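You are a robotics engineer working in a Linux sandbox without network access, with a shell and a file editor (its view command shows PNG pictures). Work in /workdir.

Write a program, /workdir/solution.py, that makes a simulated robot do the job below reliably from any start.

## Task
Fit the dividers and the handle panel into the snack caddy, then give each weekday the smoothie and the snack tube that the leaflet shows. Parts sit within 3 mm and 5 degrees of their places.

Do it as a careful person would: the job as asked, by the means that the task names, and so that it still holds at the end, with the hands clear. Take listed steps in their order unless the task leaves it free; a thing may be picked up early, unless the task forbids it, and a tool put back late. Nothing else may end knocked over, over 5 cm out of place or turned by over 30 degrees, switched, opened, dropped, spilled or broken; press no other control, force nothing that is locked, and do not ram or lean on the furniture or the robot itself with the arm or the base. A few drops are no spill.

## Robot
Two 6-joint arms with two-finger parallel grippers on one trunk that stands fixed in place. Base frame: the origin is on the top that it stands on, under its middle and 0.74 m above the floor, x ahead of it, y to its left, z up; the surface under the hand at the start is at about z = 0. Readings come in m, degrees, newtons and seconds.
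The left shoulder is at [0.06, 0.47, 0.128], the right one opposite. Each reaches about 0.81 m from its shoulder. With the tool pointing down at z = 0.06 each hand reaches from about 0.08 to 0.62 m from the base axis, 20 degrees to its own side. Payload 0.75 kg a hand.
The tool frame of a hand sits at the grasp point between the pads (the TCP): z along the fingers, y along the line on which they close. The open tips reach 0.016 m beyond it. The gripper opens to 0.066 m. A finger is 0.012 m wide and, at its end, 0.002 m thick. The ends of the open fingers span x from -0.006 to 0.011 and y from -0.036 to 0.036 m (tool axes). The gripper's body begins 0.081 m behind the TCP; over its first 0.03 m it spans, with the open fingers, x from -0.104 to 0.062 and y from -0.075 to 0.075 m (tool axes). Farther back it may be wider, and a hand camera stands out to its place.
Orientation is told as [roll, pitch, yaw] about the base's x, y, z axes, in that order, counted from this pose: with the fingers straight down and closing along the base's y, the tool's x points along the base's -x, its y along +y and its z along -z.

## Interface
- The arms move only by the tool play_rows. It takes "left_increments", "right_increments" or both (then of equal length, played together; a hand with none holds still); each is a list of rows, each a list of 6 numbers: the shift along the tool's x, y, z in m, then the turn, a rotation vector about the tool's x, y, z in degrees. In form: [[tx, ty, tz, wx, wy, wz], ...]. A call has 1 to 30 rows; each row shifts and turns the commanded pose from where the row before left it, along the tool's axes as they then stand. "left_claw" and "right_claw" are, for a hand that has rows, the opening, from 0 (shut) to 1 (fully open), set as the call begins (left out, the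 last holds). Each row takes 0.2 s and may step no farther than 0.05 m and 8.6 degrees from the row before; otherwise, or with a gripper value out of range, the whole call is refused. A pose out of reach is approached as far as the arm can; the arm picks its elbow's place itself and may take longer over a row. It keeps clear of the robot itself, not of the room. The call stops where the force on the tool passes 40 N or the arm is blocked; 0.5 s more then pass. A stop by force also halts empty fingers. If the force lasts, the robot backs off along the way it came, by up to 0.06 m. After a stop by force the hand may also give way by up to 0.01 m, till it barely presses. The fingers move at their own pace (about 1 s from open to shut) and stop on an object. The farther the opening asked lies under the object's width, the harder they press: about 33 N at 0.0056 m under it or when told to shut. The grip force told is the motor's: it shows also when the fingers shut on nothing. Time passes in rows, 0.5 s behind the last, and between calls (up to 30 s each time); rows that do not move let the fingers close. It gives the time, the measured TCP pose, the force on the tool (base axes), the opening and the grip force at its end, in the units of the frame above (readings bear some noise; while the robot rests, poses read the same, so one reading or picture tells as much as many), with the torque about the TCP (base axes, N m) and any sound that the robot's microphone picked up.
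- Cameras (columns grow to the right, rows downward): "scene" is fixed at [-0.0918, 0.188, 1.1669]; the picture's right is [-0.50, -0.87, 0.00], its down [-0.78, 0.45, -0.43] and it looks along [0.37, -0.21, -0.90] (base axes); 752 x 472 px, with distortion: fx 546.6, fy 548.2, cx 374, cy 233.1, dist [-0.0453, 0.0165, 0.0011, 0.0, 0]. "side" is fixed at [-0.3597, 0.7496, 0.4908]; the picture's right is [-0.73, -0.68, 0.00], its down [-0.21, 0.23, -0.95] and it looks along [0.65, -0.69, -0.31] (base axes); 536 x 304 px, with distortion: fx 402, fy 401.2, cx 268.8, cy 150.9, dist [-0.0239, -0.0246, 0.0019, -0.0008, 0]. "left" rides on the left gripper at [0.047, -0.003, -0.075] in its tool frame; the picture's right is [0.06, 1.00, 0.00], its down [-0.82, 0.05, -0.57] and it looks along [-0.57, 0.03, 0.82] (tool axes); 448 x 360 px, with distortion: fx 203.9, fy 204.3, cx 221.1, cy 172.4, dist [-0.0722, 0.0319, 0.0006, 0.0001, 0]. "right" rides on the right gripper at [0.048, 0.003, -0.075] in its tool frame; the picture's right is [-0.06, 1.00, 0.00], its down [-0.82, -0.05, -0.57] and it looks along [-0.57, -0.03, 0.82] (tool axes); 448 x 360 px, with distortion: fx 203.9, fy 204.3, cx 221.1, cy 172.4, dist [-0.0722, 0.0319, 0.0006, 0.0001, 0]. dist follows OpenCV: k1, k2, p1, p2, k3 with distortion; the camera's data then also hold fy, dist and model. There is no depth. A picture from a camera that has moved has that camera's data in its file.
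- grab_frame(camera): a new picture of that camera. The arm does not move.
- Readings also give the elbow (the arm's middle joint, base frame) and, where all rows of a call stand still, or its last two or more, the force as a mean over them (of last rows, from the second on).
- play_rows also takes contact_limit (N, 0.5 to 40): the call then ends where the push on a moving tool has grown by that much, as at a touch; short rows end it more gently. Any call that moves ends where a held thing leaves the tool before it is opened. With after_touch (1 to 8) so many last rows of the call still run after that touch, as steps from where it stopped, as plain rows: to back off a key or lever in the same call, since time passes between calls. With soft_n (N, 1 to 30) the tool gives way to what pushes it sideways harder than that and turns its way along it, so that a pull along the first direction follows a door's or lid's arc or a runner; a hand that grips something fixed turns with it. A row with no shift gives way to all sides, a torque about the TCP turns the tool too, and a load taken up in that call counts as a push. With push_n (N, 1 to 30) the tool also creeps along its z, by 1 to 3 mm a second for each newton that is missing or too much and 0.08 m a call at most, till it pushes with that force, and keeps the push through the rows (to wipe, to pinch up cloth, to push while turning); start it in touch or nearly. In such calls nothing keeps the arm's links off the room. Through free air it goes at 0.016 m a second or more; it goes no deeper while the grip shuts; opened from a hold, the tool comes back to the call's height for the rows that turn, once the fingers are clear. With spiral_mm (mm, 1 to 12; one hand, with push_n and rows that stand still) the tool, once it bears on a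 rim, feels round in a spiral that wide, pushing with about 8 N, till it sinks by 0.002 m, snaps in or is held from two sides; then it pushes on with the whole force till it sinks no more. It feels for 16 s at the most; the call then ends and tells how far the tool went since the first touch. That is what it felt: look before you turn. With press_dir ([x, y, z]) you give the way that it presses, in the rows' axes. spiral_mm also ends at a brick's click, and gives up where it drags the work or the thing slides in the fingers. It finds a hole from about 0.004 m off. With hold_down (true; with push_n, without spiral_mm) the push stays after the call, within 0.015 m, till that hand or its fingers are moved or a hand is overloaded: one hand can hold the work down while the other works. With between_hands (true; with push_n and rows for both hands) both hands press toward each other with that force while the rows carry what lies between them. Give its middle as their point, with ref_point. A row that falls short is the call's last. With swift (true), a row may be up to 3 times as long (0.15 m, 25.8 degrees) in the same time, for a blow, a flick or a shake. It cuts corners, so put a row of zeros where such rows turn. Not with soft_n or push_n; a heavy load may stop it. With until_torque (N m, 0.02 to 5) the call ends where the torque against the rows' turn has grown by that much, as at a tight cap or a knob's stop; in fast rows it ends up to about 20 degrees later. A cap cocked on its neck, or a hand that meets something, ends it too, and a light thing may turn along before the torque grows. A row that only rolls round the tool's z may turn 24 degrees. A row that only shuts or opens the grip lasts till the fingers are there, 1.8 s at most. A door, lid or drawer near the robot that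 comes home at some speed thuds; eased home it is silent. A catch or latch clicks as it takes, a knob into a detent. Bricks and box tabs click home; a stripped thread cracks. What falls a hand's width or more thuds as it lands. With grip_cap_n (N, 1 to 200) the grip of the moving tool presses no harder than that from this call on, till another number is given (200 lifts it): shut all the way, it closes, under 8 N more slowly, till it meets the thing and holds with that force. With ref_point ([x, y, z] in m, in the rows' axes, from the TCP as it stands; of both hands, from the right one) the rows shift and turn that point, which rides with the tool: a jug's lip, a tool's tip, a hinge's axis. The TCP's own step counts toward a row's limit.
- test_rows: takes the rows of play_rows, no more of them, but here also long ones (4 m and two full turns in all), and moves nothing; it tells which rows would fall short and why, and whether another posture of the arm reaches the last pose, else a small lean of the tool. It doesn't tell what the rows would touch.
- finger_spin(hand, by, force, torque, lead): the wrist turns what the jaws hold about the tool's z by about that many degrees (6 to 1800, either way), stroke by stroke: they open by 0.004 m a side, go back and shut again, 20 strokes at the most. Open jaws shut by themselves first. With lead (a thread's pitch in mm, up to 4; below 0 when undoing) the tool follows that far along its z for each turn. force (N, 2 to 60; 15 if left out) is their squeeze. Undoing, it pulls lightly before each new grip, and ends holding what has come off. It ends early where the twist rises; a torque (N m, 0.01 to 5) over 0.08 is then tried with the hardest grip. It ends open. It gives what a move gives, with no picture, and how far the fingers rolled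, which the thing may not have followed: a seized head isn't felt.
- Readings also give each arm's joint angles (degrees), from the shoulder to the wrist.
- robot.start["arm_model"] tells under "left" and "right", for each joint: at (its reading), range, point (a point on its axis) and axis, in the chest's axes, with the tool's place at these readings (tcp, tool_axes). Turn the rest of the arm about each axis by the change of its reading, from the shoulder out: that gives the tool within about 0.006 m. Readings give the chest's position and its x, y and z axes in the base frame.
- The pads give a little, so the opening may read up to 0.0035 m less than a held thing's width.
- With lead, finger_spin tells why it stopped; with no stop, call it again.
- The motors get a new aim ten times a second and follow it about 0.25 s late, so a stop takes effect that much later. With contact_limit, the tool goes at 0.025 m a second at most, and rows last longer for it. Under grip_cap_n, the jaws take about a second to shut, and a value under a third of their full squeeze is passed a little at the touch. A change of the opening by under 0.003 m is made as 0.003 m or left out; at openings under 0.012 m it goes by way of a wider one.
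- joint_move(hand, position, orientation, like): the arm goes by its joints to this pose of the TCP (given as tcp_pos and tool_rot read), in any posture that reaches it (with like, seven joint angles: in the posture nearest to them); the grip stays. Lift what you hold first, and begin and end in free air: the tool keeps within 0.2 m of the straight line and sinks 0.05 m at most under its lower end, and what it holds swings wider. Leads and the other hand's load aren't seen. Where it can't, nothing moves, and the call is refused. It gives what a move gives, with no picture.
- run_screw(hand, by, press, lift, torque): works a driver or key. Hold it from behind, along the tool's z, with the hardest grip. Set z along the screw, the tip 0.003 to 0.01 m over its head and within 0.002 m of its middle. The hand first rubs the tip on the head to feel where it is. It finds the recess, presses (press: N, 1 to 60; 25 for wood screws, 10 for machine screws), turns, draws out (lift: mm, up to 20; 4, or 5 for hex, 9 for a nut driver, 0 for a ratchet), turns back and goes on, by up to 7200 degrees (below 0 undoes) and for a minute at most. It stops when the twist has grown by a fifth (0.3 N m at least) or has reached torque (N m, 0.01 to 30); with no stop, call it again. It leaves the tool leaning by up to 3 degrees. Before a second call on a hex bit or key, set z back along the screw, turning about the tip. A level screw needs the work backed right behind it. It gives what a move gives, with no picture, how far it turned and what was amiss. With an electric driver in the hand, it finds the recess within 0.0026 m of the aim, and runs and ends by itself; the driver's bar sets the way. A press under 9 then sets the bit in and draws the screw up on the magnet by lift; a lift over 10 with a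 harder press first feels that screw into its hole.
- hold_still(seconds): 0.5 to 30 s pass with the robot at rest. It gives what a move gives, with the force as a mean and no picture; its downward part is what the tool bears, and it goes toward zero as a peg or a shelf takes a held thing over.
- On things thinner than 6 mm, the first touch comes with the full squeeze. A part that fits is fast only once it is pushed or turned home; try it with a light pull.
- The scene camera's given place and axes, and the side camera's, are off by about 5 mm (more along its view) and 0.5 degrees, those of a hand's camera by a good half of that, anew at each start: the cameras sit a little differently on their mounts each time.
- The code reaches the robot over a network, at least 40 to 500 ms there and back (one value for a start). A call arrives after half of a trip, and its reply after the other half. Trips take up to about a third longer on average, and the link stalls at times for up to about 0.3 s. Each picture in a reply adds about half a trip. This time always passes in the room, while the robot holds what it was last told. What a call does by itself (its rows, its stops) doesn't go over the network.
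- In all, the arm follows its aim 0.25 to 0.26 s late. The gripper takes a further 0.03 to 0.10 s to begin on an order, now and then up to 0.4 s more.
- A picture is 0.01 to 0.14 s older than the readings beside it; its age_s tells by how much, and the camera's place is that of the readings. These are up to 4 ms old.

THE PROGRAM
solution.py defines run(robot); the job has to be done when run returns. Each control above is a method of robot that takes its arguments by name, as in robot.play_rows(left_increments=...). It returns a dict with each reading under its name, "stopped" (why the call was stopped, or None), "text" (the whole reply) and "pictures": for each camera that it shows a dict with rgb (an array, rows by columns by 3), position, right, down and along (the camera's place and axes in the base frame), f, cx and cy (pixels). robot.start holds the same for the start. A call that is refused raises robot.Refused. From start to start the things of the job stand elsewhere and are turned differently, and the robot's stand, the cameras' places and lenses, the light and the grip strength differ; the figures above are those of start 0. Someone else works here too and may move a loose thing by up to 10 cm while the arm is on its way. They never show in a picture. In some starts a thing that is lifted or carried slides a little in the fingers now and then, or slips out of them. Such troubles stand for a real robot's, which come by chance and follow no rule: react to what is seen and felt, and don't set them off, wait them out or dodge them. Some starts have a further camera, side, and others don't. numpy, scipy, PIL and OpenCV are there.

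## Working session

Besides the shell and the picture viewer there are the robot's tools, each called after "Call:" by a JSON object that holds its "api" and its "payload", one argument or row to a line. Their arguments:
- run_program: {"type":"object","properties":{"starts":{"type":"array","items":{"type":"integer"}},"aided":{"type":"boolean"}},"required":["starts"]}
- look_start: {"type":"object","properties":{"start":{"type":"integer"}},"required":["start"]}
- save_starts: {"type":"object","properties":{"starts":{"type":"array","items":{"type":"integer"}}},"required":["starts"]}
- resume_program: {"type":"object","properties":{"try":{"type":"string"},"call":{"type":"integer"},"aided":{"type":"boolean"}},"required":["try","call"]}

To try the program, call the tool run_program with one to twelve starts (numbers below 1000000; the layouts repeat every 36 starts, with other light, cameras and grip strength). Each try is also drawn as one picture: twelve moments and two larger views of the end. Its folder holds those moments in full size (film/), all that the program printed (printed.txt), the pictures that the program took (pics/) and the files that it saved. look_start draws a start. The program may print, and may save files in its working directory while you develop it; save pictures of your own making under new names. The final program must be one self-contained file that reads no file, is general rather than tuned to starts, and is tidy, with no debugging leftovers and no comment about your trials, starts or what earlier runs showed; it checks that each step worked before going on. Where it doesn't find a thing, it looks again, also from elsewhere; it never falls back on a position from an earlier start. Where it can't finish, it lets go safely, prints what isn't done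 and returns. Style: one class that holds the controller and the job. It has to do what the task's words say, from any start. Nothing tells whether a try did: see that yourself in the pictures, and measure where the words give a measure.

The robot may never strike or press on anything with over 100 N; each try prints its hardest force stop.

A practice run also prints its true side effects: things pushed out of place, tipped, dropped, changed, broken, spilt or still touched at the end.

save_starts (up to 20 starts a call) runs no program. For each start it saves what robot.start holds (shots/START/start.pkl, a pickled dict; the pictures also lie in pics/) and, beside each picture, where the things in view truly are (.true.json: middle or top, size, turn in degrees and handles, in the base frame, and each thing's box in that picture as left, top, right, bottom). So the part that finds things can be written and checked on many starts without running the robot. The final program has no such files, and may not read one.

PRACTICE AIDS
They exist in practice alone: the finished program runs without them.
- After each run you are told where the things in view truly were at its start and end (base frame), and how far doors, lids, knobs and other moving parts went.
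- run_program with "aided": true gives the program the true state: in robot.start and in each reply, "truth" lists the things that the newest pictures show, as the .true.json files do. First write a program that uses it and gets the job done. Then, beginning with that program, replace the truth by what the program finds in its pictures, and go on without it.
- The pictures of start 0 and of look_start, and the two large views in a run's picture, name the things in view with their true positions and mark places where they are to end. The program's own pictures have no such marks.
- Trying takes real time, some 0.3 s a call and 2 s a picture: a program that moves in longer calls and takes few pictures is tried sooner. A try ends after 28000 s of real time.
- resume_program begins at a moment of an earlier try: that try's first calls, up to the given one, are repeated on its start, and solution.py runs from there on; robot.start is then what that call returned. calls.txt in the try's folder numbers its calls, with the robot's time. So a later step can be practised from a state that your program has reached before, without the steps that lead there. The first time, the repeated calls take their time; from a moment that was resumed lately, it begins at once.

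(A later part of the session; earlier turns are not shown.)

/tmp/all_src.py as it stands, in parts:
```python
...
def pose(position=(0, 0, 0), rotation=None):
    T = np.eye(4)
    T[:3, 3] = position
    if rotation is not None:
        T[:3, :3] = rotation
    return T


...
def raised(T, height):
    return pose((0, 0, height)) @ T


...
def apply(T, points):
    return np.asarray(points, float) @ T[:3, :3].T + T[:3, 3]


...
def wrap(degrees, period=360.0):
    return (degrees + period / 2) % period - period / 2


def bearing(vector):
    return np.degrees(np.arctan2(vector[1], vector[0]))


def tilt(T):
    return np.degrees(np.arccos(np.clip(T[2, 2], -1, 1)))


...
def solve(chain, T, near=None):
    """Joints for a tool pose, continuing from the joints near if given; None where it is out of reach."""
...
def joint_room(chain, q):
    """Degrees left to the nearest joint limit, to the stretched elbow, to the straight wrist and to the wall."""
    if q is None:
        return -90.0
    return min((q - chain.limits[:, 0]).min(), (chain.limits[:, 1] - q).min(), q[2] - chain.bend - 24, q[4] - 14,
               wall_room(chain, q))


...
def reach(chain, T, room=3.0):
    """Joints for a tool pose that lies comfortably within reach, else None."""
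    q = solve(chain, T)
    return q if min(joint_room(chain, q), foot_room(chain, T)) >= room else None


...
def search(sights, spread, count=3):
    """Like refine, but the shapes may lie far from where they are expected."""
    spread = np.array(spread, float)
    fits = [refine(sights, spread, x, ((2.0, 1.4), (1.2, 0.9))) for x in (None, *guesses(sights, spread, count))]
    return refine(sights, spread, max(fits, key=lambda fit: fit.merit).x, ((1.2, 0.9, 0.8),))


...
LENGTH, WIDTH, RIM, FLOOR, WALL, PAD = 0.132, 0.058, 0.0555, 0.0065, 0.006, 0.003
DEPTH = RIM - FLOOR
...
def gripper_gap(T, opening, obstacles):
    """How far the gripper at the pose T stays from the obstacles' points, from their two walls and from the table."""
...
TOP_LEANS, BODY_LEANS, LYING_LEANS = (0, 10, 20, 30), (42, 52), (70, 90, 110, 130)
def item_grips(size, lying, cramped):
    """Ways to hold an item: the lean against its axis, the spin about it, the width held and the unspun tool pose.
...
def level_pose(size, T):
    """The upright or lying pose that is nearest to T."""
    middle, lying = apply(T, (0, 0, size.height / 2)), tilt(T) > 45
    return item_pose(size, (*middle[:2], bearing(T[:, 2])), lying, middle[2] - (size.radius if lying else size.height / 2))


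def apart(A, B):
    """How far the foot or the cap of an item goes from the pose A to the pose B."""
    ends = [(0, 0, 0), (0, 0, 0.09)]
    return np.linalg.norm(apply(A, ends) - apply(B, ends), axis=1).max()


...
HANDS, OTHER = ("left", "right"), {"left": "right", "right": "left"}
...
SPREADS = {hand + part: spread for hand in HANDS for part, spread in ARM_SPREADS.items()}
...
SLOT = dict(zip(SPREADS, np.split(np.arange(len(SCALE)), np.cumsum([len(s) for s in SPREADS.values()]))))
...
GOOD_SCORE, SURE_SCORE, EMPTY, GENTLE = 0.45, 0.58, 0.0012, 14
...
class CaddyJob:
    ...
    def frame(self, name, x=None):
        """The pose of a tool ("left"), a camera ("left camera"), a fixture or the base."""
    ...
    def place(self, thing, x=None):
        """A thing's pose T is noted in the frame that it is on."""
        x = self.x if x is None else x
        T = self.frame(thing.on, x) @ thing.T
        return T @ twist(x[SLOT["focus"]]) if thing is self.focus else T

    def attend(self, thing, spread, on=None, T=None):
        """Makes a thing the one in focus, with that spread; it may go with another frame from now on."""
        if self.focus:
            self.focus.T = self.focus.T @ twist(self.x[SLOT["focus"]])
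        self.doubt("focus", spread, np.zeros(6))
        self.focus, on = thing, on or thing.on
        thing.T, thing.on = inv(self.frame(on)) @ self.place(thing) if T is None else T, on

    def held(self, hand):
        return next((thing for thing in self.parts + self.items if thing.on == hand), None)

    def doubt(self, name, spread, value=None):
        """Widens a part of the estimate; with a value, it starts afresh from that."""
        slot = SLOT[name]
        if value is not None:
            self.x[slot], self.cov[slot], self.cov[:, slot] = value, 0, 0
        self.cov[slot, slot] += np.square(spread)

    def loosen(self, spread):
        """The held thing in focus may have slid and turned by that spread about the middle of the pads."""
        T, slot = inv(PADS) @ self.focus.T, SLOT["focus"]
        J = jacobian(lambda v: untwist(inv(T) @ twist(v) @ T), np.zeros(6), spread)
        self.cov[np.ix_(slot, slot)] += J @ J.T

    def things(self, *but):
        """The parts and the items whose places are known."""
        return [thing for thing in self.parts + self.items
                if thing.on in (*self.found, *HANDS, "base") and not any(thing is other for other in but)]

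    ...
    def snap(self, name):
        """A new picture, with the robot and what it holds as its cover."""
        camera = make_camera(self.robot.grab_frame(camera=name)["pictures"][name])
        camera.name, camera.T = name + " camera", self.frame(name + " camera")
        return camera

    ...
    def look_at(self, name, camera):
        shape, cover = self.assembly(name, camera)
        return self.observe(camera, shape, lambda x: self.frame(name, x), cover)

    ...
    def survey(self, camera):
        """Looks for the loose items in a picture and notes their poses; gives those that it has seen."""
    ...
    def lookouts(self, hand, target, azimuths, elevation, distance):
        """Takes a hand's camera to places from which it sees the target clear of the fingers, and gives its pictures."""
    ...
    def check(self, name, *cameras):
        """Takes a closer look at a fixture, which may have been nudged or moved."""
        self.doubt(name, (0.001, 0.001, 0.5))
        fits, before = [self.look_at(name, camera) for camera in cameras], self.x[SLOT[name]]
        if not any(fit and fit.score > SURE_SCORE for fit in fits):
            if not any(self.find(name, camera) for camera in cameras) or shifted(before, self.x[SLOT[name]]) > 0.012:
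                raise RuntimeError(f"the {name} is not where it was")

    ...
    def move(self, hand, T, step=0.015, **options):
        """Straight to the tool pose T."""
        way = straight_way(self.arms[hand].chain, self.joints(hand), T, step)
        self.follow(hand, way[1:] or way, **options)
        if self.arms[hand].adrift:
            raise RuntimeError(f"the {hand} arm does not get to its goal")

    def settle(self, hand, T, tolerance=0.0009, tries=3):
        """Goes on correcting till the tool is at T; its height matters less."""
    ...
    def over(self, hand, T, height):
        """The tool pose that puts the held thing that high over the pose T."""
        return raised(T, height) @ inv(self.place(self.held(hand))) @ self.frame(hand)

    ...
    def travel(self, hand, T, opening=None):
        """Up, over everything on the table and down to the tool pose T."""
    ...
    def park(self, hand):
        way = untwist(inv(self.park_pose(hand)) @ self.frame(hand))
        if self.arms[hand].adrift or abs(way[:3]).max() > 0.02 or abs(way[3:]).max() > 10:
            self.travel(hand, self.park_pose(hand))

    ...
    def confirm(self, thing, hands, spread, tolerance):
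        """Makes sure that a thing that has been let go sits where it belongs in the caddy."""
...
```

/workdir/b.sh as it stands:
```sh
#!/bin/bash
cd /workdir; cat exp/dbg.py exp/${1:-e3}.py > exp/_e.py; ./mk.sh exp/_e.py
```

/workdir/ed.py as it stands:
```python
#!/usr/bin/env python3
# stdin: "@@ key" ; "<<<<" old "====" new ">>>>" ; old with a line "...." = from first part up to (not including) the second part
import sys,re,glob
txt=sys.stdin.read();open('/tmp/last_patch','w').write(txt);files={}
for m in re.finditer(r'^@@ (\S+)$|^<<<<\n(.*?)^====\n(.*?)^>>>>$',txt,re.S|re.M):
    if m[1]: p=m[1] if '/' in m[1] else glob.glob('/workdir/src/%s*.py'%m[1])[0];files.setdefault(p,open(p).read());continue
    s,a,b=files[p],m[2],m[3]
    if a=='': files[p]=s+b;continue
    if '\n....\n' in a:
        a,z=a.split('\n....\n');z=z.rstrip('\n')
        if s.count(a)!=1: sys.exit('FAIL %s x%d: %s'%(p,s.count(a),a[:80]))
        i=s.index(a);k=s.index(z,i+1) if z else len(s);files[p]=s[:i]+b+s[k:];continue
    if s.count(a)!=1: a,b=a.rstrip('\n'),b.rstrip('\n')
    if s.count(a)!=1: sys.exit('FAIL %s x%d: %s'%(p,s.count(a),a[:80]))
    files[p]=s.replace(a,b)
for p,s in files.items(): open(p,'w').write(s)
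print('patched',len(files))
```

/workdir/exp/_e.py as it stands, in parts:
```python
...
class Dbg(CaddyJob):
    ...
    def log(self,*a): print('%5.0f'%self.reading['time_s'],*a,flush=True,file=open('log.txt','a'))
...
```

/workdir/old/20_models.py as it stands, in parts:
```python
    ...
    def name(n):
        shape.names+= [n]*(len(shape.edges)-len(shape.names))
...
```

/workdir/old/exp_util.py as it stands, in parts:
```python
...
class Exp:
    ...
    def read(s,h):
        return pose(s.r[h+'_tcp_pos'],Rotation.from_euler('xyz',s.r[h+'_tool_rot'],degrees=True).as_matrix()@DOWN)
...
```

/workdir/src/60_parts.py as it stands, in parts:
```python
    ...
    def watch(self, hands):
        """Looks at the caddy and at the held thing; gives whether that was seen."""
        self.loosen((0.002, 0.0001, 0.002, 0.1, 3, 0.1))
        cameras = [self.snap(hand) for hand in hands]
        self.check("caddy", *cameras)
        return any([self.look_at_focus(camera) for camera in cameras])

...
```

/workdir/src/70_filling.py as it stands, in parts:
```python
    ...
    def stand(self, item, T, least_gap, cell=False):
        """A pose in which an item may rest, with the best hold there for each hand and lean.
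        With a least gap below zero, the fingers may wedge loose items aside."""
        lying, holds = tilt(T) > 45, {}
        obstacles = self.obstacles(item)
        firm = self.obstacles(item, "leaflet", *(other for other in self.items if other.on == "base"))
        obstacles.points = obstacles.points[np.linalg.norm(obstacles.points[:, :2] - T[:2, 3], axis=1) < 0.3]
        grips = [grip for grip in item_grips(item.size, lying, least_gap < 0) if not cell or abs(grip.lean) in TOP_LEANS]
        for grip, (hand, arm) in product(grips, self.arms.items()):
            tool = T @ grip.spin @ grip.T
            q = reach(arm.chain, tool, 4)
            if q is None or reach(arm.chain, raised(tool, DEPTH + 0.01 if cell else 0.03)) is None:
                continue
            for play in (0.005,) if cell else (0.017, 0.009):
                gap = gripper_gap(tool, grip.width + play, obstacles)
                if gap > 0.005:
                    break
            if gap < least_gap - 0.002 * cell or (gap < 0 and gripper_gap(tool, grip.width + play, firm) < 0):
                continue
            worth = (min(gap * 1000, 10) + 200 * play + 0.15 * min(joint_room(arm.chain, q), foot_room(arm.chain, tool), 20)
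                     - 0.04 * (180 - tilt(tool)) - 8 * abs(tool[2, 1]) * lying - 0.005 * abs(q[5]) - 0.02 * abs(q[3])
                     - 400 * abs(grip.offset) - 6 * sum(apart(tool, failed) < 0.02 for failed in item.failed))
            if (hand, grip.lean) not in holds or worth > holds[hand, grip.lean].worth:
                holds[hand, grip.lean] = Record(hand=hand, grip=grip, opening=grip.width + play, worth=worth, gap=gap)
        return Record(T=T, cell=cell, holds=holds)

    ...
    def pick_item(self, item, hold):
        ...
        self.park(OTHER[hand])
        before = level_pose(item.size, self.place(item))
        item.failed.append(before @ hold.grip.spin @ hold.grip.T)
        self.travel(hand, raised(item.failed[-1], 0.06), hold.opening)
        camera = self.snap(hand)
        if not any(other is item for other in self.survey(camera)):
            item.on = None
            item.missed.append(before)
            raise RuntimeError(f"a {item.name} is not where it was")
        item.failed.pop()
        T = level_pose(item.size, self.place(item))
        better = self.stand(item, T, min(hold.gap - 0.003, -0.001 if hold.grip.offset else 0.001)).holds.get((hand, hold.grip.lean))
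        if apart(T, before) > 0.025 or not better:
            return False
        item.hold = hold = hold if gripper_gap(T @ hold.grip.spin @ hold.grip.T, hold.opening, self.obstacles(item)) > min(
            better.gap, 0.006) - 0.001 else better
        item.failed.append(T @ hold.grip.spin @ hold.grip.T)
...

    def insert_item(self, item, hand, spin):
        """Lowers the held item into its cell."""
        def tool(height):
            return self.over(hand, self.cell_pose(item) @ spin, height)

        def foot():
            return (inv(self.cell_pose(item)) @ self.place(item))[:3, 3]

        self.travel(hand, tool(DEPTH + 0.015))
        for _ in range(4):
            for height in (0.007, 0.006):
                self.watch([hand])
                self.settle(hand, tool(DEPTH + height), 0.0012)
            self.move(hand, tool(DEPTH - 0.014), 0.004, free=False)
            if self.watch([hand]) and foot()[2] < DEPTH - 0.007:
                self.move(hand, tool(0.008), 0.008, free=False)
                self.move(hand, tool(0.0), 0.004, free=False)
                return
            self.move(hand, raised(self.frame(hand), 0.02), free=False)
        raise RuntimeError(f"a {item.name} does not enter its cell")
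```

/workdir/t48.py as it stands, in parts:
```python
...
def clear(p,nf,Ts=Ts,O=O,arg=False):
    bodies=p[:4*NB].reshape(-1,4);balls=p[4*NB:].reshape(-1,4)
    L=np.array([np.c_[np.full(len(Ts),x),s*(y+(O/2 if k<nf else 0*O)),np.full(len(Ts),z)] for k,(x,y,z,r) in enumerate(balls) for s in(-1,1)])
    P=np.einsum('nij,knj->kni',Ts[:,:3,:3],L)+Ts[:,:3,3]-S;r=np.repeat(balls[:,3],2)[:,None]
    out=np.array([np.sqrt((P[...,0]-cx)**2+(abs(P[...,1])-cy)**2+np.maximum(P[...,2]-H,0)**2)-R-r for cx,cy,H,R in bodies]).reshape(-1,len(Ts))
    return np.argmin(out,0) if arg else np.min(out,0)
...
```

```bash
cd /workdir && python3 - <<'E'
import glob,re,numpy as np
ent=[];sc=[];sp=[]
for f in sorted(glob.glob('runs/01[689]_*/log.txt')):
    L=open(f).read().split('\n');k=0;last=''
    for i,l in enumerate(L):
        if 'MOVE' in l or 'SEAT' in l: k=0;last=l
        if ' foot ' in l:
            k+=1
            if k==3: ent.append(float(re.search(r'\[([^\]]*)\]',l)[1].split()[2]))
        if 'confirmed' in l:
            m=re.search(r'(\d\.\d\d)/(\d+)',L[i-1]);(sc if 'MOVE' in last else sp).append((float(m[1]),int(m[2])))
print(np.percentile(ent,[0,5,50,90,95,98,100]),np.percentile(sc,[0,1,5,50],axis=0).T,np.percentile(sp,[0,1,5,50],axis=0).T)
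E
./ed.py <<'E'
@@ 00
<<<<
HAND_BALLS = np.array([(-0.019
....
def make_chain
====
# The robot holds each hand off the arm's foot. Balls (x, y, z, radius) stand for the hand, and posts for the foot.

HAND_BALLS = np.array([(x, side * y, z, radius) for side in (-1, 1) for x, y, z, radius in (
    (0.002, 0.001, 0.001, 0.025), (0.021, 0.021, -0.044, 0.021), (-0.021, 0.02, -0.041, 0.021),
    (0, 0.064, -0.098, 0.035), (-0.089, 0, -0.13, 0.042), (0.077, 0, -0.093, 0.007))])
FOOT_POSTS = np.array([(x, side * y, top, radius) for side in (-1, 1) for x, y, top, radius in (
    (0.042, 0.027, 0.054, 0.058), (-0.016, 0.067, 0.068, 0.034), (0, 0, 0.163, 0.009))])


>>>>
<<<<
def foot_room(chain, T):
....
def give(
====
def foot_gap(chain, T, opening):
    """How far a hand at the pose T is from being held off its own foot."""
    spread = np.outer(np.sign(HAND_BALLS[:, 1]) * (HAND_BALLS[:, 2] > -0.05), (0, opening / 2, 0))
    balls = apply(T, HAND_BALLS[:, :3] + spread) - chain.shoulder * (1, 1, 0)
    ways = np.maximum(balls[:, None] - FOOT_POSTS[:, :3], (-1, -1, 0))
    return (np.linalg.norm(ways, axis=2) - FOOT_POSTS[:, 3] - HAND_BALLS[:, 3:]).min()


>>>>
<<<<
    return q if min(joint_room(chain, q), foot_room(chain, T)) >= room else None
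====
    return q if joint_room(chain, q) >= room and foot_gap(chain, T, 0.03) > 0 else None
>>>>
@@ 25
<<<<
                  rings=((0.003, 0.0196), (0.0703
....
TOP_LEANS,
====
                  rings=((0.003, 0.02), (0.071, 0.02), (0.0873, 0.0138)),
                  bands=((0.003, 0.02, 0.021, 0.02, True), (0.021, 0.02, 0.071, 0.02, False),
                         (0.071, 0.02, 0.0873, 0.0136, True), (0.0873, 0.0138, 0.0998, 0.0139, False)))
TUBE = Record(height=0.082, radius=0.0182, top=(0.0785, 0.0368), body=(0.054, 0.036), rings=((0.0015, 0.0186),),
              bands=((0.0015, 0.0186, 0.012, 0.0186, True), (0.012, 0.0186, 0.072, 0.0186, False),
                     (0.072, 0.0184, 0.0818, 0.0184, False)))
>>>>
<<<<
offset=offset, width=width, T=T)
                  for spin
====
offset=offset, width=width, T=T,
                         key=(lean, spin, offset)) for spin
>>>>
@@ 50
<<<<
        return bool(self.look_at(name, camera))

    def look_at_focus
====
        if self.look_at(name, camera):
            return True
        # A clear sighting that is not credible shows that the camera's own place is known less well than thought.
        owner = camera.name.split()[0]
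        if fit.score > SURE_SCORE:
            self.doubt(owner, SPREADS[owner])
        return bool(self.look_at(name, camera))

    def look_at_focus
>>>>
<<<<
    def views(self):
====
    def caddy_views(self, hand, elevation):
        """A hand's pictures of the caddy, first from before one of its long walls."""
        x, y, yaw = self.x[SLOT["caddy"]]
        ahead = bearing((x, y) - self.arms[hand].chain.shoulder[:2])
        azimuths = sorted(ahead + np.arange(-75, 76, 15), key=lambda a: abs(wrap(a - yaw - 90, 180)) + 0.5 * abs(a - ahead))
        return self.lookouts(hand, (x, y, 0.03), azimuths[:6], elevation, 0.28)

    def views(self):
>>>>
<<<<
        thing.taken = Record(width=self.opening(hand), force=force, tool=self.frame(hand), on=thing.on, T=thing.T)
====
        thing.taken = Record(width=self.opening(hand), force=force, on=thing.on, T=thing.T)
>>>>
<<<<
    def trace(self, hand, poses, **options):
====
    def set_down(self, hand, on, T, opening):
        """Lets go of the held thing in the pose T, which is given in the frame on."""
        thing, goal = self.held(hand), self.frame(on) @ T
        if self.focus is not thing:
            self.attend(thing, np.zeros(6))
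        self.travel(hand, self.over(hand, goal, 0.03))
        self.loosen((0.002, 0.0001, 0.002, 0.1, 4, 0.1))
        self.look_at_focus(self.snap(hand))
        self.settle(hand, self.over(hand, goal, 0.02), 0.002)
        self.move(hand, self.over(hand, goal, -0.001), 0.004, free=False)
        self.release(hand, on, T, opening)

    def release(self, hand, on, T, opening):
        """Opens the fingers, notes where that leaves the held thing, and rises clear of it."""
        self.attend(self.held(hand), np.zeros(6), on, T)
        self.grip(hand, opening, self.focus.taken.force)
        self.move(hand, raised(self.frame(hand), 0.05), 0.01, free=False)

    def put_back(self, hand):
        taken = self.held(hand).taken
        self.set_down(hand, taken.on, taken.T, taken.width + 0.012)

    def trace(self, hand, poses, **options):
>>>>
<<<<
        if reach(arm.chain, T, -3) is None:
====
        if joint_room(arm.chain, solve(arm.chain, T)) < -3:
>>>>
@@ 60
<<<<
        self.park(OTHER[hand])
        self.travel(hand, raised(self.frame("caddy") @ grip, 0.05), 0.028)
====
        self.park(OTHER[hand])
        for camera in islice(self.caddy_views(hand, 55), 1):
            self.check("caddy", camera)
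        self.travel(hand, raised(self.frame("caddy") @ grip, 0.05), 0.028)
>>>>
<<<<
    def watch(self, hands):
        """Looks at the caddy and at the held thing; gives whether that was seen."""
        self.loosen((0.002, 0.0001, 0.002, 0.1, 3, 0.1))
====
    def watch(self, hands, turn=3.0):
        """Looks at the caddy and at the held thing, which may have turned by about so much; gives whether that was seen."""
        self.loosen((0.002, 0.0001, 0.002, 0.1, turn, 0.1))
>>>>
<<<<
        self.attend(part, np.zeros(6), "caddy", seat)
        self.grip("left", 0.03)
        self.move("left", raised(self.frame("left"), 0.05))
====
        self.release("left", "caddy", seat, 0.03)
>>>>
<<<<
        for cameras in chained([[self.snap(hand) for hand in hands]], ([camera] for camera in islice(self.views(), 1))):
====
        for cameras in chained([[self.snap(hand) for hand in hands]], zip(islice(self.caddy_views(hands[0], 62), 3))):
>>>>
<<<<
            seen = any([self.look_at_focus(camera) for camera in cameras])
            height
====
            seen = any([self.look_at_focus(camera, 0.5) for camera in cameras])
            height
>>>>
@@ 70
<<<<
    def stand(self, item, T, least_gap, cell=False):
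....
    def cell_pose
====
    def stand(self, item, T, least_gap, cell=False, failed=()):
        """A pose in which an item may rest, with the best hold there for each hand and lean.
        With a least gap below zero, the fingers may wedge loose items aside."""
        lying, holds = tilt(T) > 45, {}
        obstacles = self.obstacles(item)
        firm = self.obstacles(item, "leaflet", *(other for other in self.items if other.on == "base"))
        obstacles.points = obstacles.points[np.linalg.norm(obstacles.points[:, :2] - T[:2, 3], axis=1) < 0.3]
        grips = [grip for grip in item_grips(item.size, lying, least_gap < 0) if not cell or abs(grip.lean) in TOP_LEANS]
        for grip, (hand, arm) in product(grips, self.arms.items()):
            tool, failures = T @ grip.spin @ grip.T, failed.count((hand, grip.key))
            q, above = (solve(arm.chain, raised(tool, height)) for height in (0, DEPTH + 0.01 if cell else 0.03))
            if failures > 1 or joint_room(arm.chain, q) < 4 or joint_room(arm.chain, above) < 3:
                continue
            for opening in grip.width + np.array([0.005] if cell else [0.017, 0.009]):
                gap = min(gripper_gap(tool, opening, obstacles), foot_gap(arm.chain, tool, opening) - 0.004)
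                if gap > 0.005:
                    break
            if gap < least_gap - 0.002 * cell or (gap < 0 and gripper_gap(tool, opening, firm) < 0):
                continue
            blind = cell and grip.lean < -15
            worth = (min(gap * 1000, 10) + 200 * (opening - grip.width) + 0.15 * min(joint_room(arm.chain, q), 20)
                     - 0.04 * (180 - tilt(tool)) - 8 * abs(tool[2, 1]) * lying - 0.005 * abs(q[5]) - 0.02 * abs(q[3])
                     - 400 * abs(grip.offset) - 5 * blind - 6 * failures)
            if (hand, grip.lean) not in holds or worth > holds[hand, grip.lean].worth:
                holds[hand, grip.lean] = Record(hand=hand, grip=grip, opening=opening, worth=worth, gap=gap)
        return Record(T=T, cell=cell, holds=holds)

>>>>
<<<<
            here = self.stand(item, level_pose(item.size, self.place(item)), least_gap)
====
            here = self.stand(item, level_pose(item.size, self.place(item)), least_gap, failed=item.failed)
>>>>
<<<<
    def pick_item(self, item, hold):
....
        self.attend(item, (0.004, 0.004, 0.004, 3 if
====
    def spot(self, item, camera):
        """Whether a picture shows the item: by its colour, or else by its outline where it was noted."""
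        if any(other is item for other in self.survey(camera)):
            return True
        self.attend(item, (0.005, 0.005, 0.004, 0.3, 0.3, 0.01))
        alone = all(apart(self.place(item), self.place(other)) > 0.03 for other in self.things(item))
        return alone and self.look_at_focus(camera, 0.68)

    def pick_item(self, item, hold):
        """Picks an item up; False if a closer look calls for another plan. A hold counts as failed till it has worked."""
        hand = hold.hand
        self.park(OTHER[hand])
        before = level_pose(item.size, self.place(item))
        item.failed.append((hand, hold.grip.key))
        self.travel(hand, raised(before @ hold.grip.spin @ hold.grip.T, 0.06), hold.opening)
        camera = self.snap(hand)
        if not self.spot(item, camera):
            item.on = None
            item.missed.append(before)
            raise RuntimeError(f"a {item.name} is not where it was")
        item.failed.pop()
        T = level_pose(item.size, self.place(item))
        least_gap = min(hold.gap - 0.003, -0.001 if hold.grip.offset else 0.001)
        better = self.stand(item, T, least_gap, failed=item.failed).holds.get((hand, hold.grip.lean))
        if apart(T, before) > 0.025 or not better:
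            return False
        tool = T @ hold.grip.spin @ hold.grip.T
        gap = min(gripper_gap(tool, hold.opening, self.obstacles(item)), foot_gap(self.arms[hand].chain, tool, hold.opening) - 0.004)
        item.hold = hold = hold if gap > min(better.gap, 0.006) - 0.001 else better
        item.failed.append((hand, hold.grip.key))
>>>>
<<<<
    def put_item(self, item, hold, goal):
....
        def tool(height):
====
    def put_item(self, item, hold, goal):
        if not goal.cell:
            self.set_down(hold.hand, "base", goal.T @ hold.grip.spin, hold.opening)
            item.failed.clear()
        elif self.insert_item(item, hold.hand, hold.grip.spin):
            self.release(hold.hand, "caddy", pose((*item.cell, FLOOR)), hold.opening)
            self.confirm(item, [hold.hand], (0.002, 0.002, 0.003, 2, 2, 0.01), 0.012)
        else:
            item.failed.append((hold.hand, item.hold.grip.key))
            self.put_back(hold.hand)

    def insert_item(self, item, hand, spin):
        """Lowers the held item into its cell; False if it does not go in."""
>>>>
<<<<
        def foot():
....
====
>>>>
E
python3 - <<'E'
s=open('/workdir/src/70_filling.py').read()
print(s[s.index('    def insert_item'):])
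E
```

```text
[30.9   32.635 35.4   37.93  38.5   40.432 45.2  ] [[ 0.61   0.63   0.666  0.79 ]
 [15.    36.16  40.8   62.   ]] [[ 0.62    0.6308  0.675   0.78  ]
 [65.     68.78   73.     90.    ]]
patched 5
    def insert_item(self, item, hand, spin):
        """Lowers the held item into its cell; False if it does not go in."""
        def tool(height):
            return self.over(hand, self.cell_pose(item) @ spin, height)
```

```bash
cd /workdir && cat >> src/70_filling.py <<'E'
        def sunk(height):
            return self.watch([hand], 1) and self.place(item)[2, 3] < FLOOR + height

        if self.focus is not item:
            self.attend(item, np.zeros(6))
        self.travel(hand, tool(DEPTH + 0.015))
        for _ in range(3):
            for height in (0.007, 0.006):
                self.watch([hand], 1)
                self.settle(hand, tool(DEPTH + height), 0.0012)
            over = self.frame(hand)
            self.move(hand, tool(DEPTH - 0.014), 0.004, free=False)
            if sunk(DEPTH - 0.007):
                self.move(hand, tool(0.008), 0.008, free=False)
                self.move(hand, tool(0.0), 0.004, free=False)
                if sunk(0.009):
                    return True
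            self.move(hand, raised(over, 0.008), free=False)
            self.loosen((0.002, 0.0001, 0.004, 0.1, 4, 0.1))
        return False
E
./ed.py <<'E'
@@ 80
<<<<
    def put_back(self, hand):
....
    def run(self):
====
>>>>
<<<<
            x, y, yaw = self.x[SLOT["caddy"]]
....
                self.doubt("caddy", (0.003, 0.003, 1))
====
            for camera in self.caddy_views(hand, 45):
>>>>
<<<<
(self.fill, 12)
====
(self.fill, 20)
>>>>
@@ exp/dbg.py
<<<<
    def watch(self,hands):
        r=super().watch(hands);t=self.focus
====
    def put_back(self,hand): self.log('PUTBACK');print('%.0f put back'%self.reading['time_s']);return super().put_back(hand)
    def watch(self,hands,*a):
        r=super().watch(hands,*a);t=self.focus
>>>>
E
sed -n '/def find_front/,/def strip_contrast/p;/def persist/,$p' src/80_job.py; grep -n foot_room src/*.py; ls /tmp/job*.pkl | wc -l; ./b.sh; (python3 t27.py $(seq 0 2 35) > /tmp/a.txt 2>&1 & sleep 3; python3 t27.py $(seq 1 2 35) > /tmp/b.txt 2>&1; wait); cat /tmp/a.txt /tmp/b.txt | sort -n | python3 -c "
import sys,re
for l in sys.stdin:
    w=l.split();print(w[0],w[1],len(w)-2,' '.join(x for x in w[2:] if ':-' in x or '/-' in x or 'STUCK' in x or 'L' in x or re.search(r'-[23]0:[^>]*$',x)))"
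```

```text
patched 2
    def find_front(self):
        """Turns the caddy's axes so that the grey weekday strip is on their front."""
        for hand in ("right", "left"):
            for camera in self.caddy_views(hand, 45):
                self.doubt("caddy", (0.003, 0.003, 1))
                self.check("caddy", camera)
                side = np.sign(apply(inv(self.frame("caddy")), camera.T[:3, 3])[1])
                greyer = self.strip_contrast(camera, side)
                if greyer is not None and abs(greyer - 0.22) > 0.1:
                    if (greyer > 0.22) == (side > 0):
                        self.x[SLOT["caddy"][2]] += 180
                        self.home[2] += 180
                    return
            self.park(hand)
        raise RuntimeError("the caddy's weekday strip is not to be seen")

    def strip_contrast(self, camera, side):
    def persist(self, step, tries):
        for attempt in range(tries):
            try:
                if attempt:
                    self.recover()
                return step()
            except (RuntimeError, self.robot.Refused):
                if attempt == tries - 1:
                    raise

    def run(self):
        try:
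            for step, tries in ((self.get_ready, 2), (self.read_leaflet, 2), (self.find_snacks, 2), (self.find_front, 3),
                                (self.assemble, 6), (self.return_caddy, 3), (self.fill, 20)):
                self.persist(step, tries)
        except (RuntimeError, self.robot.Refused) as trouble:
            left_out = [thing.name for thing in self.parts + self.items if thing.on != "caddy"]
            print(f"Not done, as {trouble}. Not in the caddy:", ", ".join(left_out + ["all snacks"] * (not self.items)))
        for hand in HANDS:
            with suppress(RuntimeError, self.robot.Refused):
                if self.held(hand):
                    self.put_back(hand)
            with suppress(RuntimeError, self.robot.Refused):
                self.park(hand)


def run(robot):
    CaddyJob(robot).run()
36
1993 solution.py
0 16s 13 
1 19s 13 aprL10:22/2
2 3s 10 
3 9s 11 
4 8s 11 
5 12s 12 apr-20:12/4
6 17s 13 aprL10:21/2
7 12s 12 blu110:-7/22>ly(0.28,-0.33)
8 13s 12 bluL10:22/9
9 12s 12 strL-52:22/13>up(0.06,0.07)
10 29s 16 bluL-52:22/13>up(0.09,0.06)
11 3s 10 
12 12s 12 
13 7s 11 
14 12s 12 
15 3s 10 
16 9s 11 aprL10:17/2
17 9s 11 aprL10:22/2
18 19s 13 aprL20:22/2
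19 8s 11 
20 11s 12 
21 2s 10 
22 33s 16 
23 11s 12 strL-52:22/13>up(0.09,0.04) strL20:17/10
24 8s 11 
25 11s 12 
26 13s 12 aprL10:14/2
27 21s 14 manL-52:22/13>up(0.21,0.04)
28 3s 10 
29 19s 13 aprL10:16/2
30 7s 11 
31 3s 10 
32 21s 14 manL-52:10/12>up(0.15,0.06) manL0:22/13
33 8s 11 
34 9s 12 
35 8s 11 
```

Call:
{"api": "run_program", "payload": {
  "starts": [39,45,60,41,47,54,65,62],
  "aided": true
}}

```text
start 39: the program ran to its end; ended at 866 s after 472 calls; force stops 0; side effects: none; picture: runs/021_start39/film.png
truly, at the start (base frame, m): snack caddy middle [0.22, -0.078, 0.028], turned -160.0 degrees; divider middle [0.236, 0.335, 0.034], turned 20.0 degrees; divider middle [0.256, 0.278, 0.034], turned 20.0 degrees; divider middle [0.277, 0.222, 0.034], turned 20.0 degrees; divider middle [0.297, 0.165, 0.034], turned 20.0 degrees; handle panel middle [0.375, 0.289, 0.072], turned -70.0 degrees; strawberry smoothie middle [0.434, -0.173, 0.05], turned -19.0 degrees; mango smoothie middle [0.333, -0.249, 0.059], turned -96.0 degrees; blueberry smoothie middle [0.507, -0.323, 0.019], turned -91.0 degrees; strawberry smoothie middle [0.327, -0.447, 0.059], turned 116.0 degrees; mango smoothie middle [0.416, -0.422, 0.059], turned -64.0 degrees; raisin tube middle [0.175, -0.267, 0.041], turned -105.0 degrees; pistachio tube middle [0.333, -0.381, 0.05], turned -84.0 degrees; apricot tube middle [0.158, -0.357, 0.041], turned -51.0 degrees; cashew tube middle [0.409, -0.257, 0.05], turned 158.0 degrees; almond tube middle [0.258, -0.249, 0.05], turned -108.0 degrees
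truly, at the end (base frame, m): snack caddy middle [0.203, -0.063, 0.028], turned -141.0 degrees; divider middle [0.145, -0.111, 0.031], turned -51.0 degrees; divider middle [0.183, -0.079, 0.031], turned -51.0 degrees; divider middle [0.222, -0.047, 0.031], turned -51.0 degrees; divider middle [0.261, -0.015, 0.031], turned -51.0 degrees; handle panel middle [0.202, -0.064, 0.069], turned 40.0 degrees; strawberry smoothie middle [0.182, -0.115, 0.056], turned -130.0 degrees; mango smoothie middle [0.143, -0.145, 0.056], turned -71.0 degrees; blueberry smoothie middle [0.218, -0.084, 0.056], turned 56.0 degrees; strawberry smoothie middle [0.297, -0.021, 0.056], turned -174.0 degrees; mango smoothie middle [0.258, -0.05, 0.056], turned -114.0 degrees; raisin tube middle [0.265, 0.021, 0.047], turned -84.0 degrees; pistachio tube middle [0.225, -0.013, 0.047], turned -14.0 degrees; apricot tube middle [0.187, -0.043, 0.047], turned -10.0 degrees; cashew tube middle [0.147, -0.076, 0.047], turned 108.0 degrees; almond tube middle [0.109, -0.108, 0.047], turned 21.0 degrees
767  row 5 (left hand): the held thing left the tool
OK worst 2.3

start 45: the program ran to its end; ended at 643 s after 423 calls; force stops 0; side effects: none; picture: runs/021_start45/film.png
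truly, at the start (base frame, m): snack caddy middle [0.219, -0.058, 0.028], turned 50.0 degrees; divider middle [0.243, 0.342, 0.034], turned 0.0 degrees; divider middle [0.243, 0.282, 0.034], turned 0.0 degrees; divider middle [0.243, 0.222, 0.034], turned 0.0 degrees; divider middle [0.243, 0.162, 0.034], turned 0.0 degrees; handle panel middle [0.358, 0.252, 0.072], turned -90.0 degrees; strawberry smoothie middle [0.358, -0.315, 0.059], turned -105.0 degrees; mango smoothie middle [0.283, -0.249, 0.059], turned -96.0 degrees; blueberry smoothie middle [0.358, -0.249, 0.059], turned -87.0 degrees; strawberry smoothie middle [0.199, -0.555, 0.019], turned 178.0 degrees; mango smoothie middle [0.35, -0.433, 0.059], turned -31.0 degrees; raisin tube middle [0.217, -0.4, 0.05], turned 161.0 degrees; pistachio tube middle [0.283, -0.408, 0.05], turned 28.0 degrees; apricot tube middle [0.034, -0.283, 0.041], turned 117.0 degrees; cashew tube middle [0.285, -0.344, 0.05], turned -153.0 degrees; almond tube middle [0.208, -0.249, 0.05], turned -108.0 degrees
truly, at the end (base frame, m): snack caddy middle [0.22, -0.06, 0.028], turned 50.0 degrees; divider middle [0.172, -0.117, 0.031], turned -40.0 degrees; divider middle [0.203, -0.079, 0.031], turned -40.0 degrees; divider middle [0.236, -0.04, 0.031], turned -40.0 degrees; divider middle [0.267, -0.002, 0.031], turned -40.0 degrees; handle panel middle [0.22, -0.059, 0.069], turned 50.0 degrees; strawberry smoothie middle [0.137, -0.119, 0.056], turned -54.0 degrees; mango smoothie middle [0.166, -0.08, 0.056], turned -1.0 degrees; blueberry smoothie middle [0.201, -0.043, 0.056], turned 23.0 degrees; strawberry smoothie middle [0.231, -0.005, 0.056], turned -79.0 degrees; mango smoothie middle [0.263, 0.036, 0.056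], turned 33.0 degrees; raisin tube middle [0.178, -0.151, 0.047], turned 167.0 degrees; pistachio tube middle [0.207, -0.113, 0.047], turned 123.0 degrees; apricot tube middle [0.239, -0.076, 0.047], turned 19.0 degrees; cashew tube middle [0.273, -0.035, 0.047], turned 167.0 degrees; almond tube middle [0.303, -0.001, 0.047], turned -163.0 degrees
OK worst 3.6

start 60: the program ran to its end; ended at 690 s after 437 calls; force stops 0; side effects: none; picture: runs/021_start60/film.png
truly, at the start (base frame, m): snack caddy middle [0.278, -0.043, 0.028], turned 67.0 degrees; divider middle [0.293, 0.342, 0.034], turned 0.0 degrees; divider middle [0.293, 0.282, 0.034], turned 0.0 degrees; divider middle [0.293, 0.222, 0.034], turned 0.0 degrees; divider middle [0.293, 0.162, 0.034], turned 0.0 degrees; handle panel middle [0.408, 0.252, 0.072], turned -90.0 degrees; strawberry smoothie middle [0.408, -0.315, 0.059], turned -105.0 degrees; mango smoothie middle [0.246, -0.436, 0.059], turned 88.0 degrees; blueberry smoothie middle [0.355, -0.233, 0.059], turned -9.0 degrees; strawberry smoothie middle [0.351, -0.475, 0.059], turned -32.0 degrees; mango smoothie middle [0.408, -0.381, 0.059], turned -69.0 degrees; raisin tube middle [0.115, -0.253, 0.041], turned -127.0 degrees; pistachio tube middle [0.445, -0.15, 0.018], turned -11.0 degrees; apricot tube middle [0.185, -0.272, 0.041], turned 27.0 degrees; cashew tube middle [0.296, -0.351, 0.05], turned 13.0 degrees; almond tube middle [0.258, -0.249, 0.05], turned -108.0 degrees
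truly, at the end (base frame, m): snack caddy middle [0.276, -0.044, 0.028], turned 68.0 degrees; divider middle [0.248, -0.114, 0.031], turned -22.0 degrees; divider middle [0.267, -0.067, 0.031], turned -22.0 degrees; divider middle [0.285, -0.021, 0.031], turned -22.0 degrees; divider middle [0.304, 0.025, 0.031], turned -22.0 degrees; handle panel middle [0.276, -0.045, 0.069], turned 68.0 degrees; strawberry smoothie middle [0.217, -0.128, 0.056], turned -67.0 degrees; mango smoothie middle [0.235, -0.081, 0.056], turned -115.0 degrees; blueberry smoothie middle [0.253, -0.035, 0.056], turned 104.0 degrees; strawberry smoothie middle [0.273, 0.013, 0.056], turned 125.0 degrees; mango smoothie middle [0.289, 0.055, 0.056], turned -13.0 degrees; raisin tube middle [0.263, -0.147, 0.047], turned -76.0 degrees; pistachio tube middle [0.282, -0.101, 0.047], turned 150.0 degrees; apricot tube middle [0.301, -0.055, 0.047], turned -10.0 degrees; cashew tube middle [0.319, -0.009, 0.047], turned 7.0 degrees; almond tube middle [0.338, 0.039, 0.047], turned 171.0 degrees
OK worst 3.5

start 41: the program ran to its end; ended at 832 s after 449 calls; force stops 0; side effects: none; picture: runs/021_start41/film.png
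truly, at the start (base frame, m): snack caddy middle [0.27, -0.041, 0.028], turned 118.0 degrees; divider middle [0.293, 0.342, 0.034], turned 0.0 degrees; divider middle [0.293, 0.282, 0.034], turned 0.0 degrees; divider middle [0.293, 0.222, 0.034], turned 0.0 degrees; divider middle [0.293, 0.162, 0.034], turned 0.0 degrees; handle panel middle [0.408, 0.252, 0.072], turned -90.0 degrees; strawberry smoothie middle [0.428, -0.292, 0.059], turned 165.0 degrees; mango smoothie middle [0.27, -0.429, 0.059], turned 135.0 degrees; blueberry smoothie middle [0.406, -0.224, 0.059], turned -24.0 degrees; strawberry smoothie middle [0.438, -0.558, 0.019], turned 3.0 degrees; mango smoothie middle [0.408, -0.381, 0.059], turned -69.0 degrees; raisin tube middle [0.258, -0.315, 0.05], turned -76.0 degrees; pistachio tube middle [0.331, -0.231, 0.05], turned -16.0 degrees; apricot tube middle [0.12, -0.347, 0.041], turned -104.0 degrees; cashew tube middle [0.354, -0.322, 0.05], turned 90.0 degrees; almond tube middle [0.258, -0.249, 0.05], turned -108.0 degrees
truly, at the end (base frame, m): snack caddy middle [0.26, -0.014, 0.028], turned 138.0 degrees; divider middle [0.316, -0.065, 0.031], turned -132.0 degrees; divider middle [0.279, -0.031, 0.031], turned -133.0 degrees; divider middle [0.242, 0.003, 0.031], turned -132.0 degrees; divider middle [0.205, 0.037, 0.031], turned -132.0 degrees; handle panel middle [0.261, -0.014, 0.069], turned 138.0 degrees; strawberry smoothie middle [0.317, -0.102, 0.056], turned -178.0 degrees; mango smoothie middle [0.169, 0.034, 0.056], turned -162.0 degrees; blueberry smoothie middle [0.242, -0.032, 0.056], turned -8.0 degrees; strawberry smoothie middle [0.207, 0.001, 0.056], turned 149.0 degrees; mango smoothie middle [0.281, -0.066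, 0.056], turned -21.0 degrees; raisin tube middle [0.353, -0.062, 0.047], turned -118.0 degrees; pistachio tube middle [0.316, -0.028, 0.047], turned 151.0 degrees; apricot tube middle [0.277, 0.004, 0.047], turned -102.0 degrees; cashew tube middle [0.241, 0.039, 0.047], turned 138.0 degrees; almond tube middle [0.204, 0.073, 0.047], turned 178.0 degrees
OK worst 1.8

start 47: the program ran to its end; ended at 656 s after 424 calls; force stops 0; side effects: none; picture: runs/021_start47/film.png
truly, at the start (base frame, m): snack caddy middle [0.231, -0.055, 0.028], turned 8.0 degrees; divider middle [0.243, 0.342, 0.034], turned 0.0 degrees; divider middle [0.243, 0.282, 0.034], turned 0.0 degrees; divider middle [0.243, 0.222, 0.034], turned 0.0 degrees; divider middle [0.243, 0.162, 0.034], turned 0.0 degrees; handle panel middle [0.358, 0.252, 0.072], turned -90.0 degrees; strawberry smoothie middle [0.39, -0.177, 0.05], turned 26.0 degrees; mango smoothie middle [0.283, -0.249, 0.059], turned -96.0 degrees; blueberry smoothie middle [0.375, -0.286, 0.059], turned 146.0 degrees; strawberry smoothie middle [0.229, -0.454, 0.059], turned -131.0 degrees; mango smoothie middle [0.371, -0.432, 0.059], turned 15.0 degrees; raisin tube middle [0.043, -0.27, 0.041], turned -23.0 degrees; pistachio tube middle [0.39, -0.351, 0.05], turned -178.0 degrees; apricot tube middle [0.218, -0.317, 0.05], turned 75.0 degrees; cashew tube middle [0.283, -0.315, 0.05], turned -100.0 degrees; almond tube middle [0.208, -0.249, 0.05], turned -108.0 degrees
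truly, at the end (base frame, m): snack caddy middle [0.23, -0.042, 0.028], turned -2.0 degrees; divider middle [0.156, -0.04, 0.031], turned -92.0 degrees; divider middle [0.205, -0.041, 0.031], turned -91.0 degrees; divider middle [0.255, -0.043, 0.031], turned -92.0 degrees; divider middle [0.305, -0.044, 0.031], turned -92.0 degrees; handle panel middle [0.23, -0.041, 0.069], turned 178.0 degrees; strawberry smoothie middle [0.284, -0.016, 0.056], turned 70.0 degrees; mango smoothie middle [0.333, -0.018, 0.056], turned -98.0 degrees; blueberry smoothie middle [0.23, -0.016, 0.056], turned -155.0 degrees; strawberry smoothie middle [0.132, -0.012, 0.056], turned -42.0 degrees; mango smoothie middle [0.181, -0.013, 0.056], turned 104.0 degrees; raisin tube middle [0.13, -0.065, 0.047], turned 140.0 degrees; pistachio tube middle [0.179, -0.067, 0.047], turned -134.0 degrees; apricot tube middle [0.23, -0.067, 0.047], turned -17.0 degrees; cashew tube middle [0.28, -0.069, 0.047], turned -102.0 degrees; almond tube middle [0.33, -0.069, 0.047], turned -169.0 degrees
OK worst 3.6

start 54: the program ran to its end; ended at 902 s after 560 calls; force stops 0; side effects: none; picture: runs/021_start54/film.png
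truly, at the start (base frame, m): snack caddy middle [0.234, 0.017, 0.028], turned 169.0 degrees; divider middle [0.293, 0.342, 0.034], turned 0.0 degrees; divider middle [0.293, 0.282, 0.034], turned 0.0 degrees; divider middle [0.293, 0.222, 0.034], turned 0.0 degrees; divider middle [0.293, 0.162, 0.034], turned 0.0 degrees; handle panel middle [0.408, 0.252, 0.072], turned -90.0 degrees; strawberry smoothie middle [0.426, -0.176, 0.05], turned 130.0 degrees; mango smoothie middle [0.229, -0.168, 0.05], turned 20.0 degrees; blueberry smoothie middle [0.345, -0.336, 0.059], turned 93.0 degrees; strawberry smoothie middle [0.343, -0.55, 0.02], turned 0.0 degrees; mango smoothie middle [0.408, -0.381, 0.059], turned -69.0 degrees; raisin tube middle [0.258, -0.315, 0.05], turned -76.0 degrees; pistachio tube middle [0.254, -0.435, 0.05], turned 95.0 degrees; apricot tube middle [0.178, -0.286, 0.018], turned 74.0 degrees; cashew tube middle [0.325, -0.397, 0.05], turned -27.0 degrees; almond tube middle [0.258, -0.249, 0.05], turned -108.0 degrees
truly, at the end (base frame, m): snack caddy middle [0.234, -0.015, 0.028], turned 168.0 degrees; divider middle [0.161, 0.001, 0.031], turned -102.0 degrees; divider middle [0.21, -0.01, 0.031], turned -102.0 degrees; divider middle [0.259, -0.02, 0.031], turned -102.0 degrees; divider middle [0.308, -0.03, 0.031], turned -102.0 degrees; handle panel middle [0.235, -0.016, 0.069], turned -12.0 degrees; strawberry smoothie middle [0.179, -0.028, 0.056], turned 143.0 degrees; mango smoothie middle [0.133, -0.017, 0.056], turned 37.0 degrees; blueberry smoothie middle [0.231, -0.04, 0.056], turned 141.0 degrees; strawberry smoothie middle [0.327, -0.061, 0.056], turned -54.0 degrees; mango smoothie middle [0.28, -0.05, 0.056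], turned 10.0 degrees; raisin tube middle [0.339, -0.008, 0.047], turned 120.0 degrees; pistachio tube middle [0.284, -0.003, 0.047], turned 129.0 degrees; apricot tube middle [0.248, 0.036, 0.074], turned 168.0 degrees; cashew tube middle [0.189, 0.021, 0.047], turned 65.0 degrees; almond tube middle [0.143, 0.035, 0.047], turned -127.0 degrees
544  row 6 (right hand): the held thing left the tool
754 a apricot tube is not where it was
780 a apricot tube is not where it was
BAD 15 apr 37/90 worst 5.3

start 65: the program ran to its end; ended at 717 s after 435 calls; force stops 0; side effects: none; picture: runs/021_start65/film.png
truly, at the start (base frame, m): snack caddy middle [0.241, 0.011, 0.028], turned 172.0 degrees; divider middle [0.293, 0.342, 0.034], turned 0.0 degrees; divider middle [0.293, 0.282, 0.034], turned 0.0 degrees; divider middle [0.293, 0.222, 0.034], turned 0.0 degrees; divider middle [0.293, 0.162, 0.034], turned 0.0 degrees; handle panel middle [0.408, 0.252, 0.072], turned -90.0 degrees; strawberry smoothie middle [0.411, -0.183, 0.05], turned 59.0 degrees; mango smoothie middle [0.423, -0.262, 0.059], turned 174.0 degrees; blueberry smoothie middle [0.403, -0.365, 0.059], turned 120.0 degrees; strawberry smoothie middle [0.355, -0.559, 0.019], turned -4.0 degrees; mango smoothie middle [0.272, -0.427, 0.059], turned 58.0 degrees; raisin tube middle [0.258, -0.315, 0.05], turned -76.0 degrees; pistachio tube middle [0.438, -0.438, 0.05], turned 25.0 degrees; apricot tube middle [0.057, -0.273, 0.041], turned 93.0 degrees; cashew tube middle [0.333, -0.315, 0.05], turned -100.0 degrees; almond tube middle [0.258, -0.249, 0.05], turned -108.0 degrees
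truly, at the end (base frame, m): snack caddy middle [0.242, 0.01, 0.028], turned 172.0 degrees; divider middle [0.167, 0.021, 0.031], turned -98.0 degrees; divider middle [0.217, 0.014, 0.031], turned -98.0 degrees; divider middle [0.267, 0.006, 0.031], turned -98.0 degrees; divider middle [0.316, -0.001, 0.031], turned -98.0 degrees; handle panel middle [0.242, 0.01, 0.069], turned 172.0 degrees; strawberry smoothie middle [0.337, -0.031, 0.056], turned 50.0 degrees; mango smoothie middle [0.288, -0.024, 0.056], turned -118.0 degrees; blueberry smoothie middle [0.239, -0.015, 0.056], turned -174.0 degrees; strawberry smoothie middle [0.188, -0.01, 0.056], turned -73.0 degrees; mango smoothie middle [0.139, 0.0, 0.056], turned 125.0 degrees; raisin tube middle [0.344, 0.02, 0.047], turned 141.0 degrees; pistachio tube middle [0.295, 0.028, 0.047], turned 77.0 degrees; apricot tube middle [0.244, 0.036, 0.047], turned 71.0 degrees; cashew tube middle [0.196, 0.043, 0.047], turned -18.0 degrees; almond tube middle [0.147, 0.048, 0.047], turned -25.0 degrees
OK worst 2.0

start 62: the program ran to its end; ended at 884 s after 506 calls; force stops 0; side effects: none; picture: runs/021_start62/film.png
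truly, at the start (base frame, m): snack caddy middle [0.286, -0.015, 0.028], turned -156.0 degrees; divider middle [0.293, 0.342, 0.034], turned 0.0 degrees; divider middle [0.293, 0.282, 0.034], turned 0.0 degrees; divider middle [0.293, 0.222, 0.034], turned 0.0 degrees; divider middle [0.293, 0.162, 0.034], turned 0.0 degrees; handle panel middle [0.408, 0.252, 0.072], turned -90.0 degrees; strawberry smoothie middle [0.398, -0.305, 0.059], turned -80.0 degrees; mango smoothie middle [0.424, -0.182, 0.05], turned 177.0 degrees; blueberry smoothie middle [0.408, -0.249, 0.059], turned -87.0 degrees; strawberry smoothie middle [0.436, -0.462, 0.059], turned -77.0 degrees; mango smoothie middle [0.509, -0.39, 0.02], turned -91.0 degrees; raisin tube middle [0.143, -0.265, 0.041], turned 99.0 degrees; pistachio tube middle [0.26, -0.436, 0.05], turned 84.0 degrees; apricot tube middle [0.274, -0.376, 0.05], turned -119.0 degrees; cashew tube middle [0.328, -0.232, 0.05], turned -43.0 degrees; almond tube middle [0.258, -0.249, 0.05], turned -108.0 degrees
truly, at the end (base frame, m): snack caddy middle [0.285, -0.003, 0.028], turned -167.0 degrees; divider middle [0.212, -0.02, 0.031], turned -77.0 degrees; divider middle [0.261, -0.009, 0.031], turned -77.0 degrees; divider middle [0.309, 0.003, 0.031], turned -77.0 degrees; divider middle [0.358, 0.014, 0.031], turned -77.0 degrees; handle panel middle [0.285, -0.003, 0.069], turned -167.0 degrees; strawberry smoothie middle [0.388, -0.006, 0.056], turned -52.0 degrees; mango smoothie middle [0.194, -0.05, 0.056], turned -170.0 degrees; blueberry smoothie middle [0.291, -0.029, 0.056], turned 165.0 degrees; strawberry smoothie middle [0.243, -0.038, 0.056], turned 11.0 degrees; mango smoothie middle [0.34, -0.015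, 0.056], turned 136.0 degrees; raisin tube middle [0.377, 0.045, 0.047], turned -114.0 degrees; pistachio tube middle [0.327, 0.034, 0.047], turned 142.0 degrees; apricot tube middle [0.28, 0.022, 0.047], turned -46.0 degrees; cashew tube middle [0.229, 0.011, 0.047], turned 30.0 degrees; almond tube middle [0.181, 0.001, 0.047], turned -5.0 degrees
566 put back
OK worst 2.2
```

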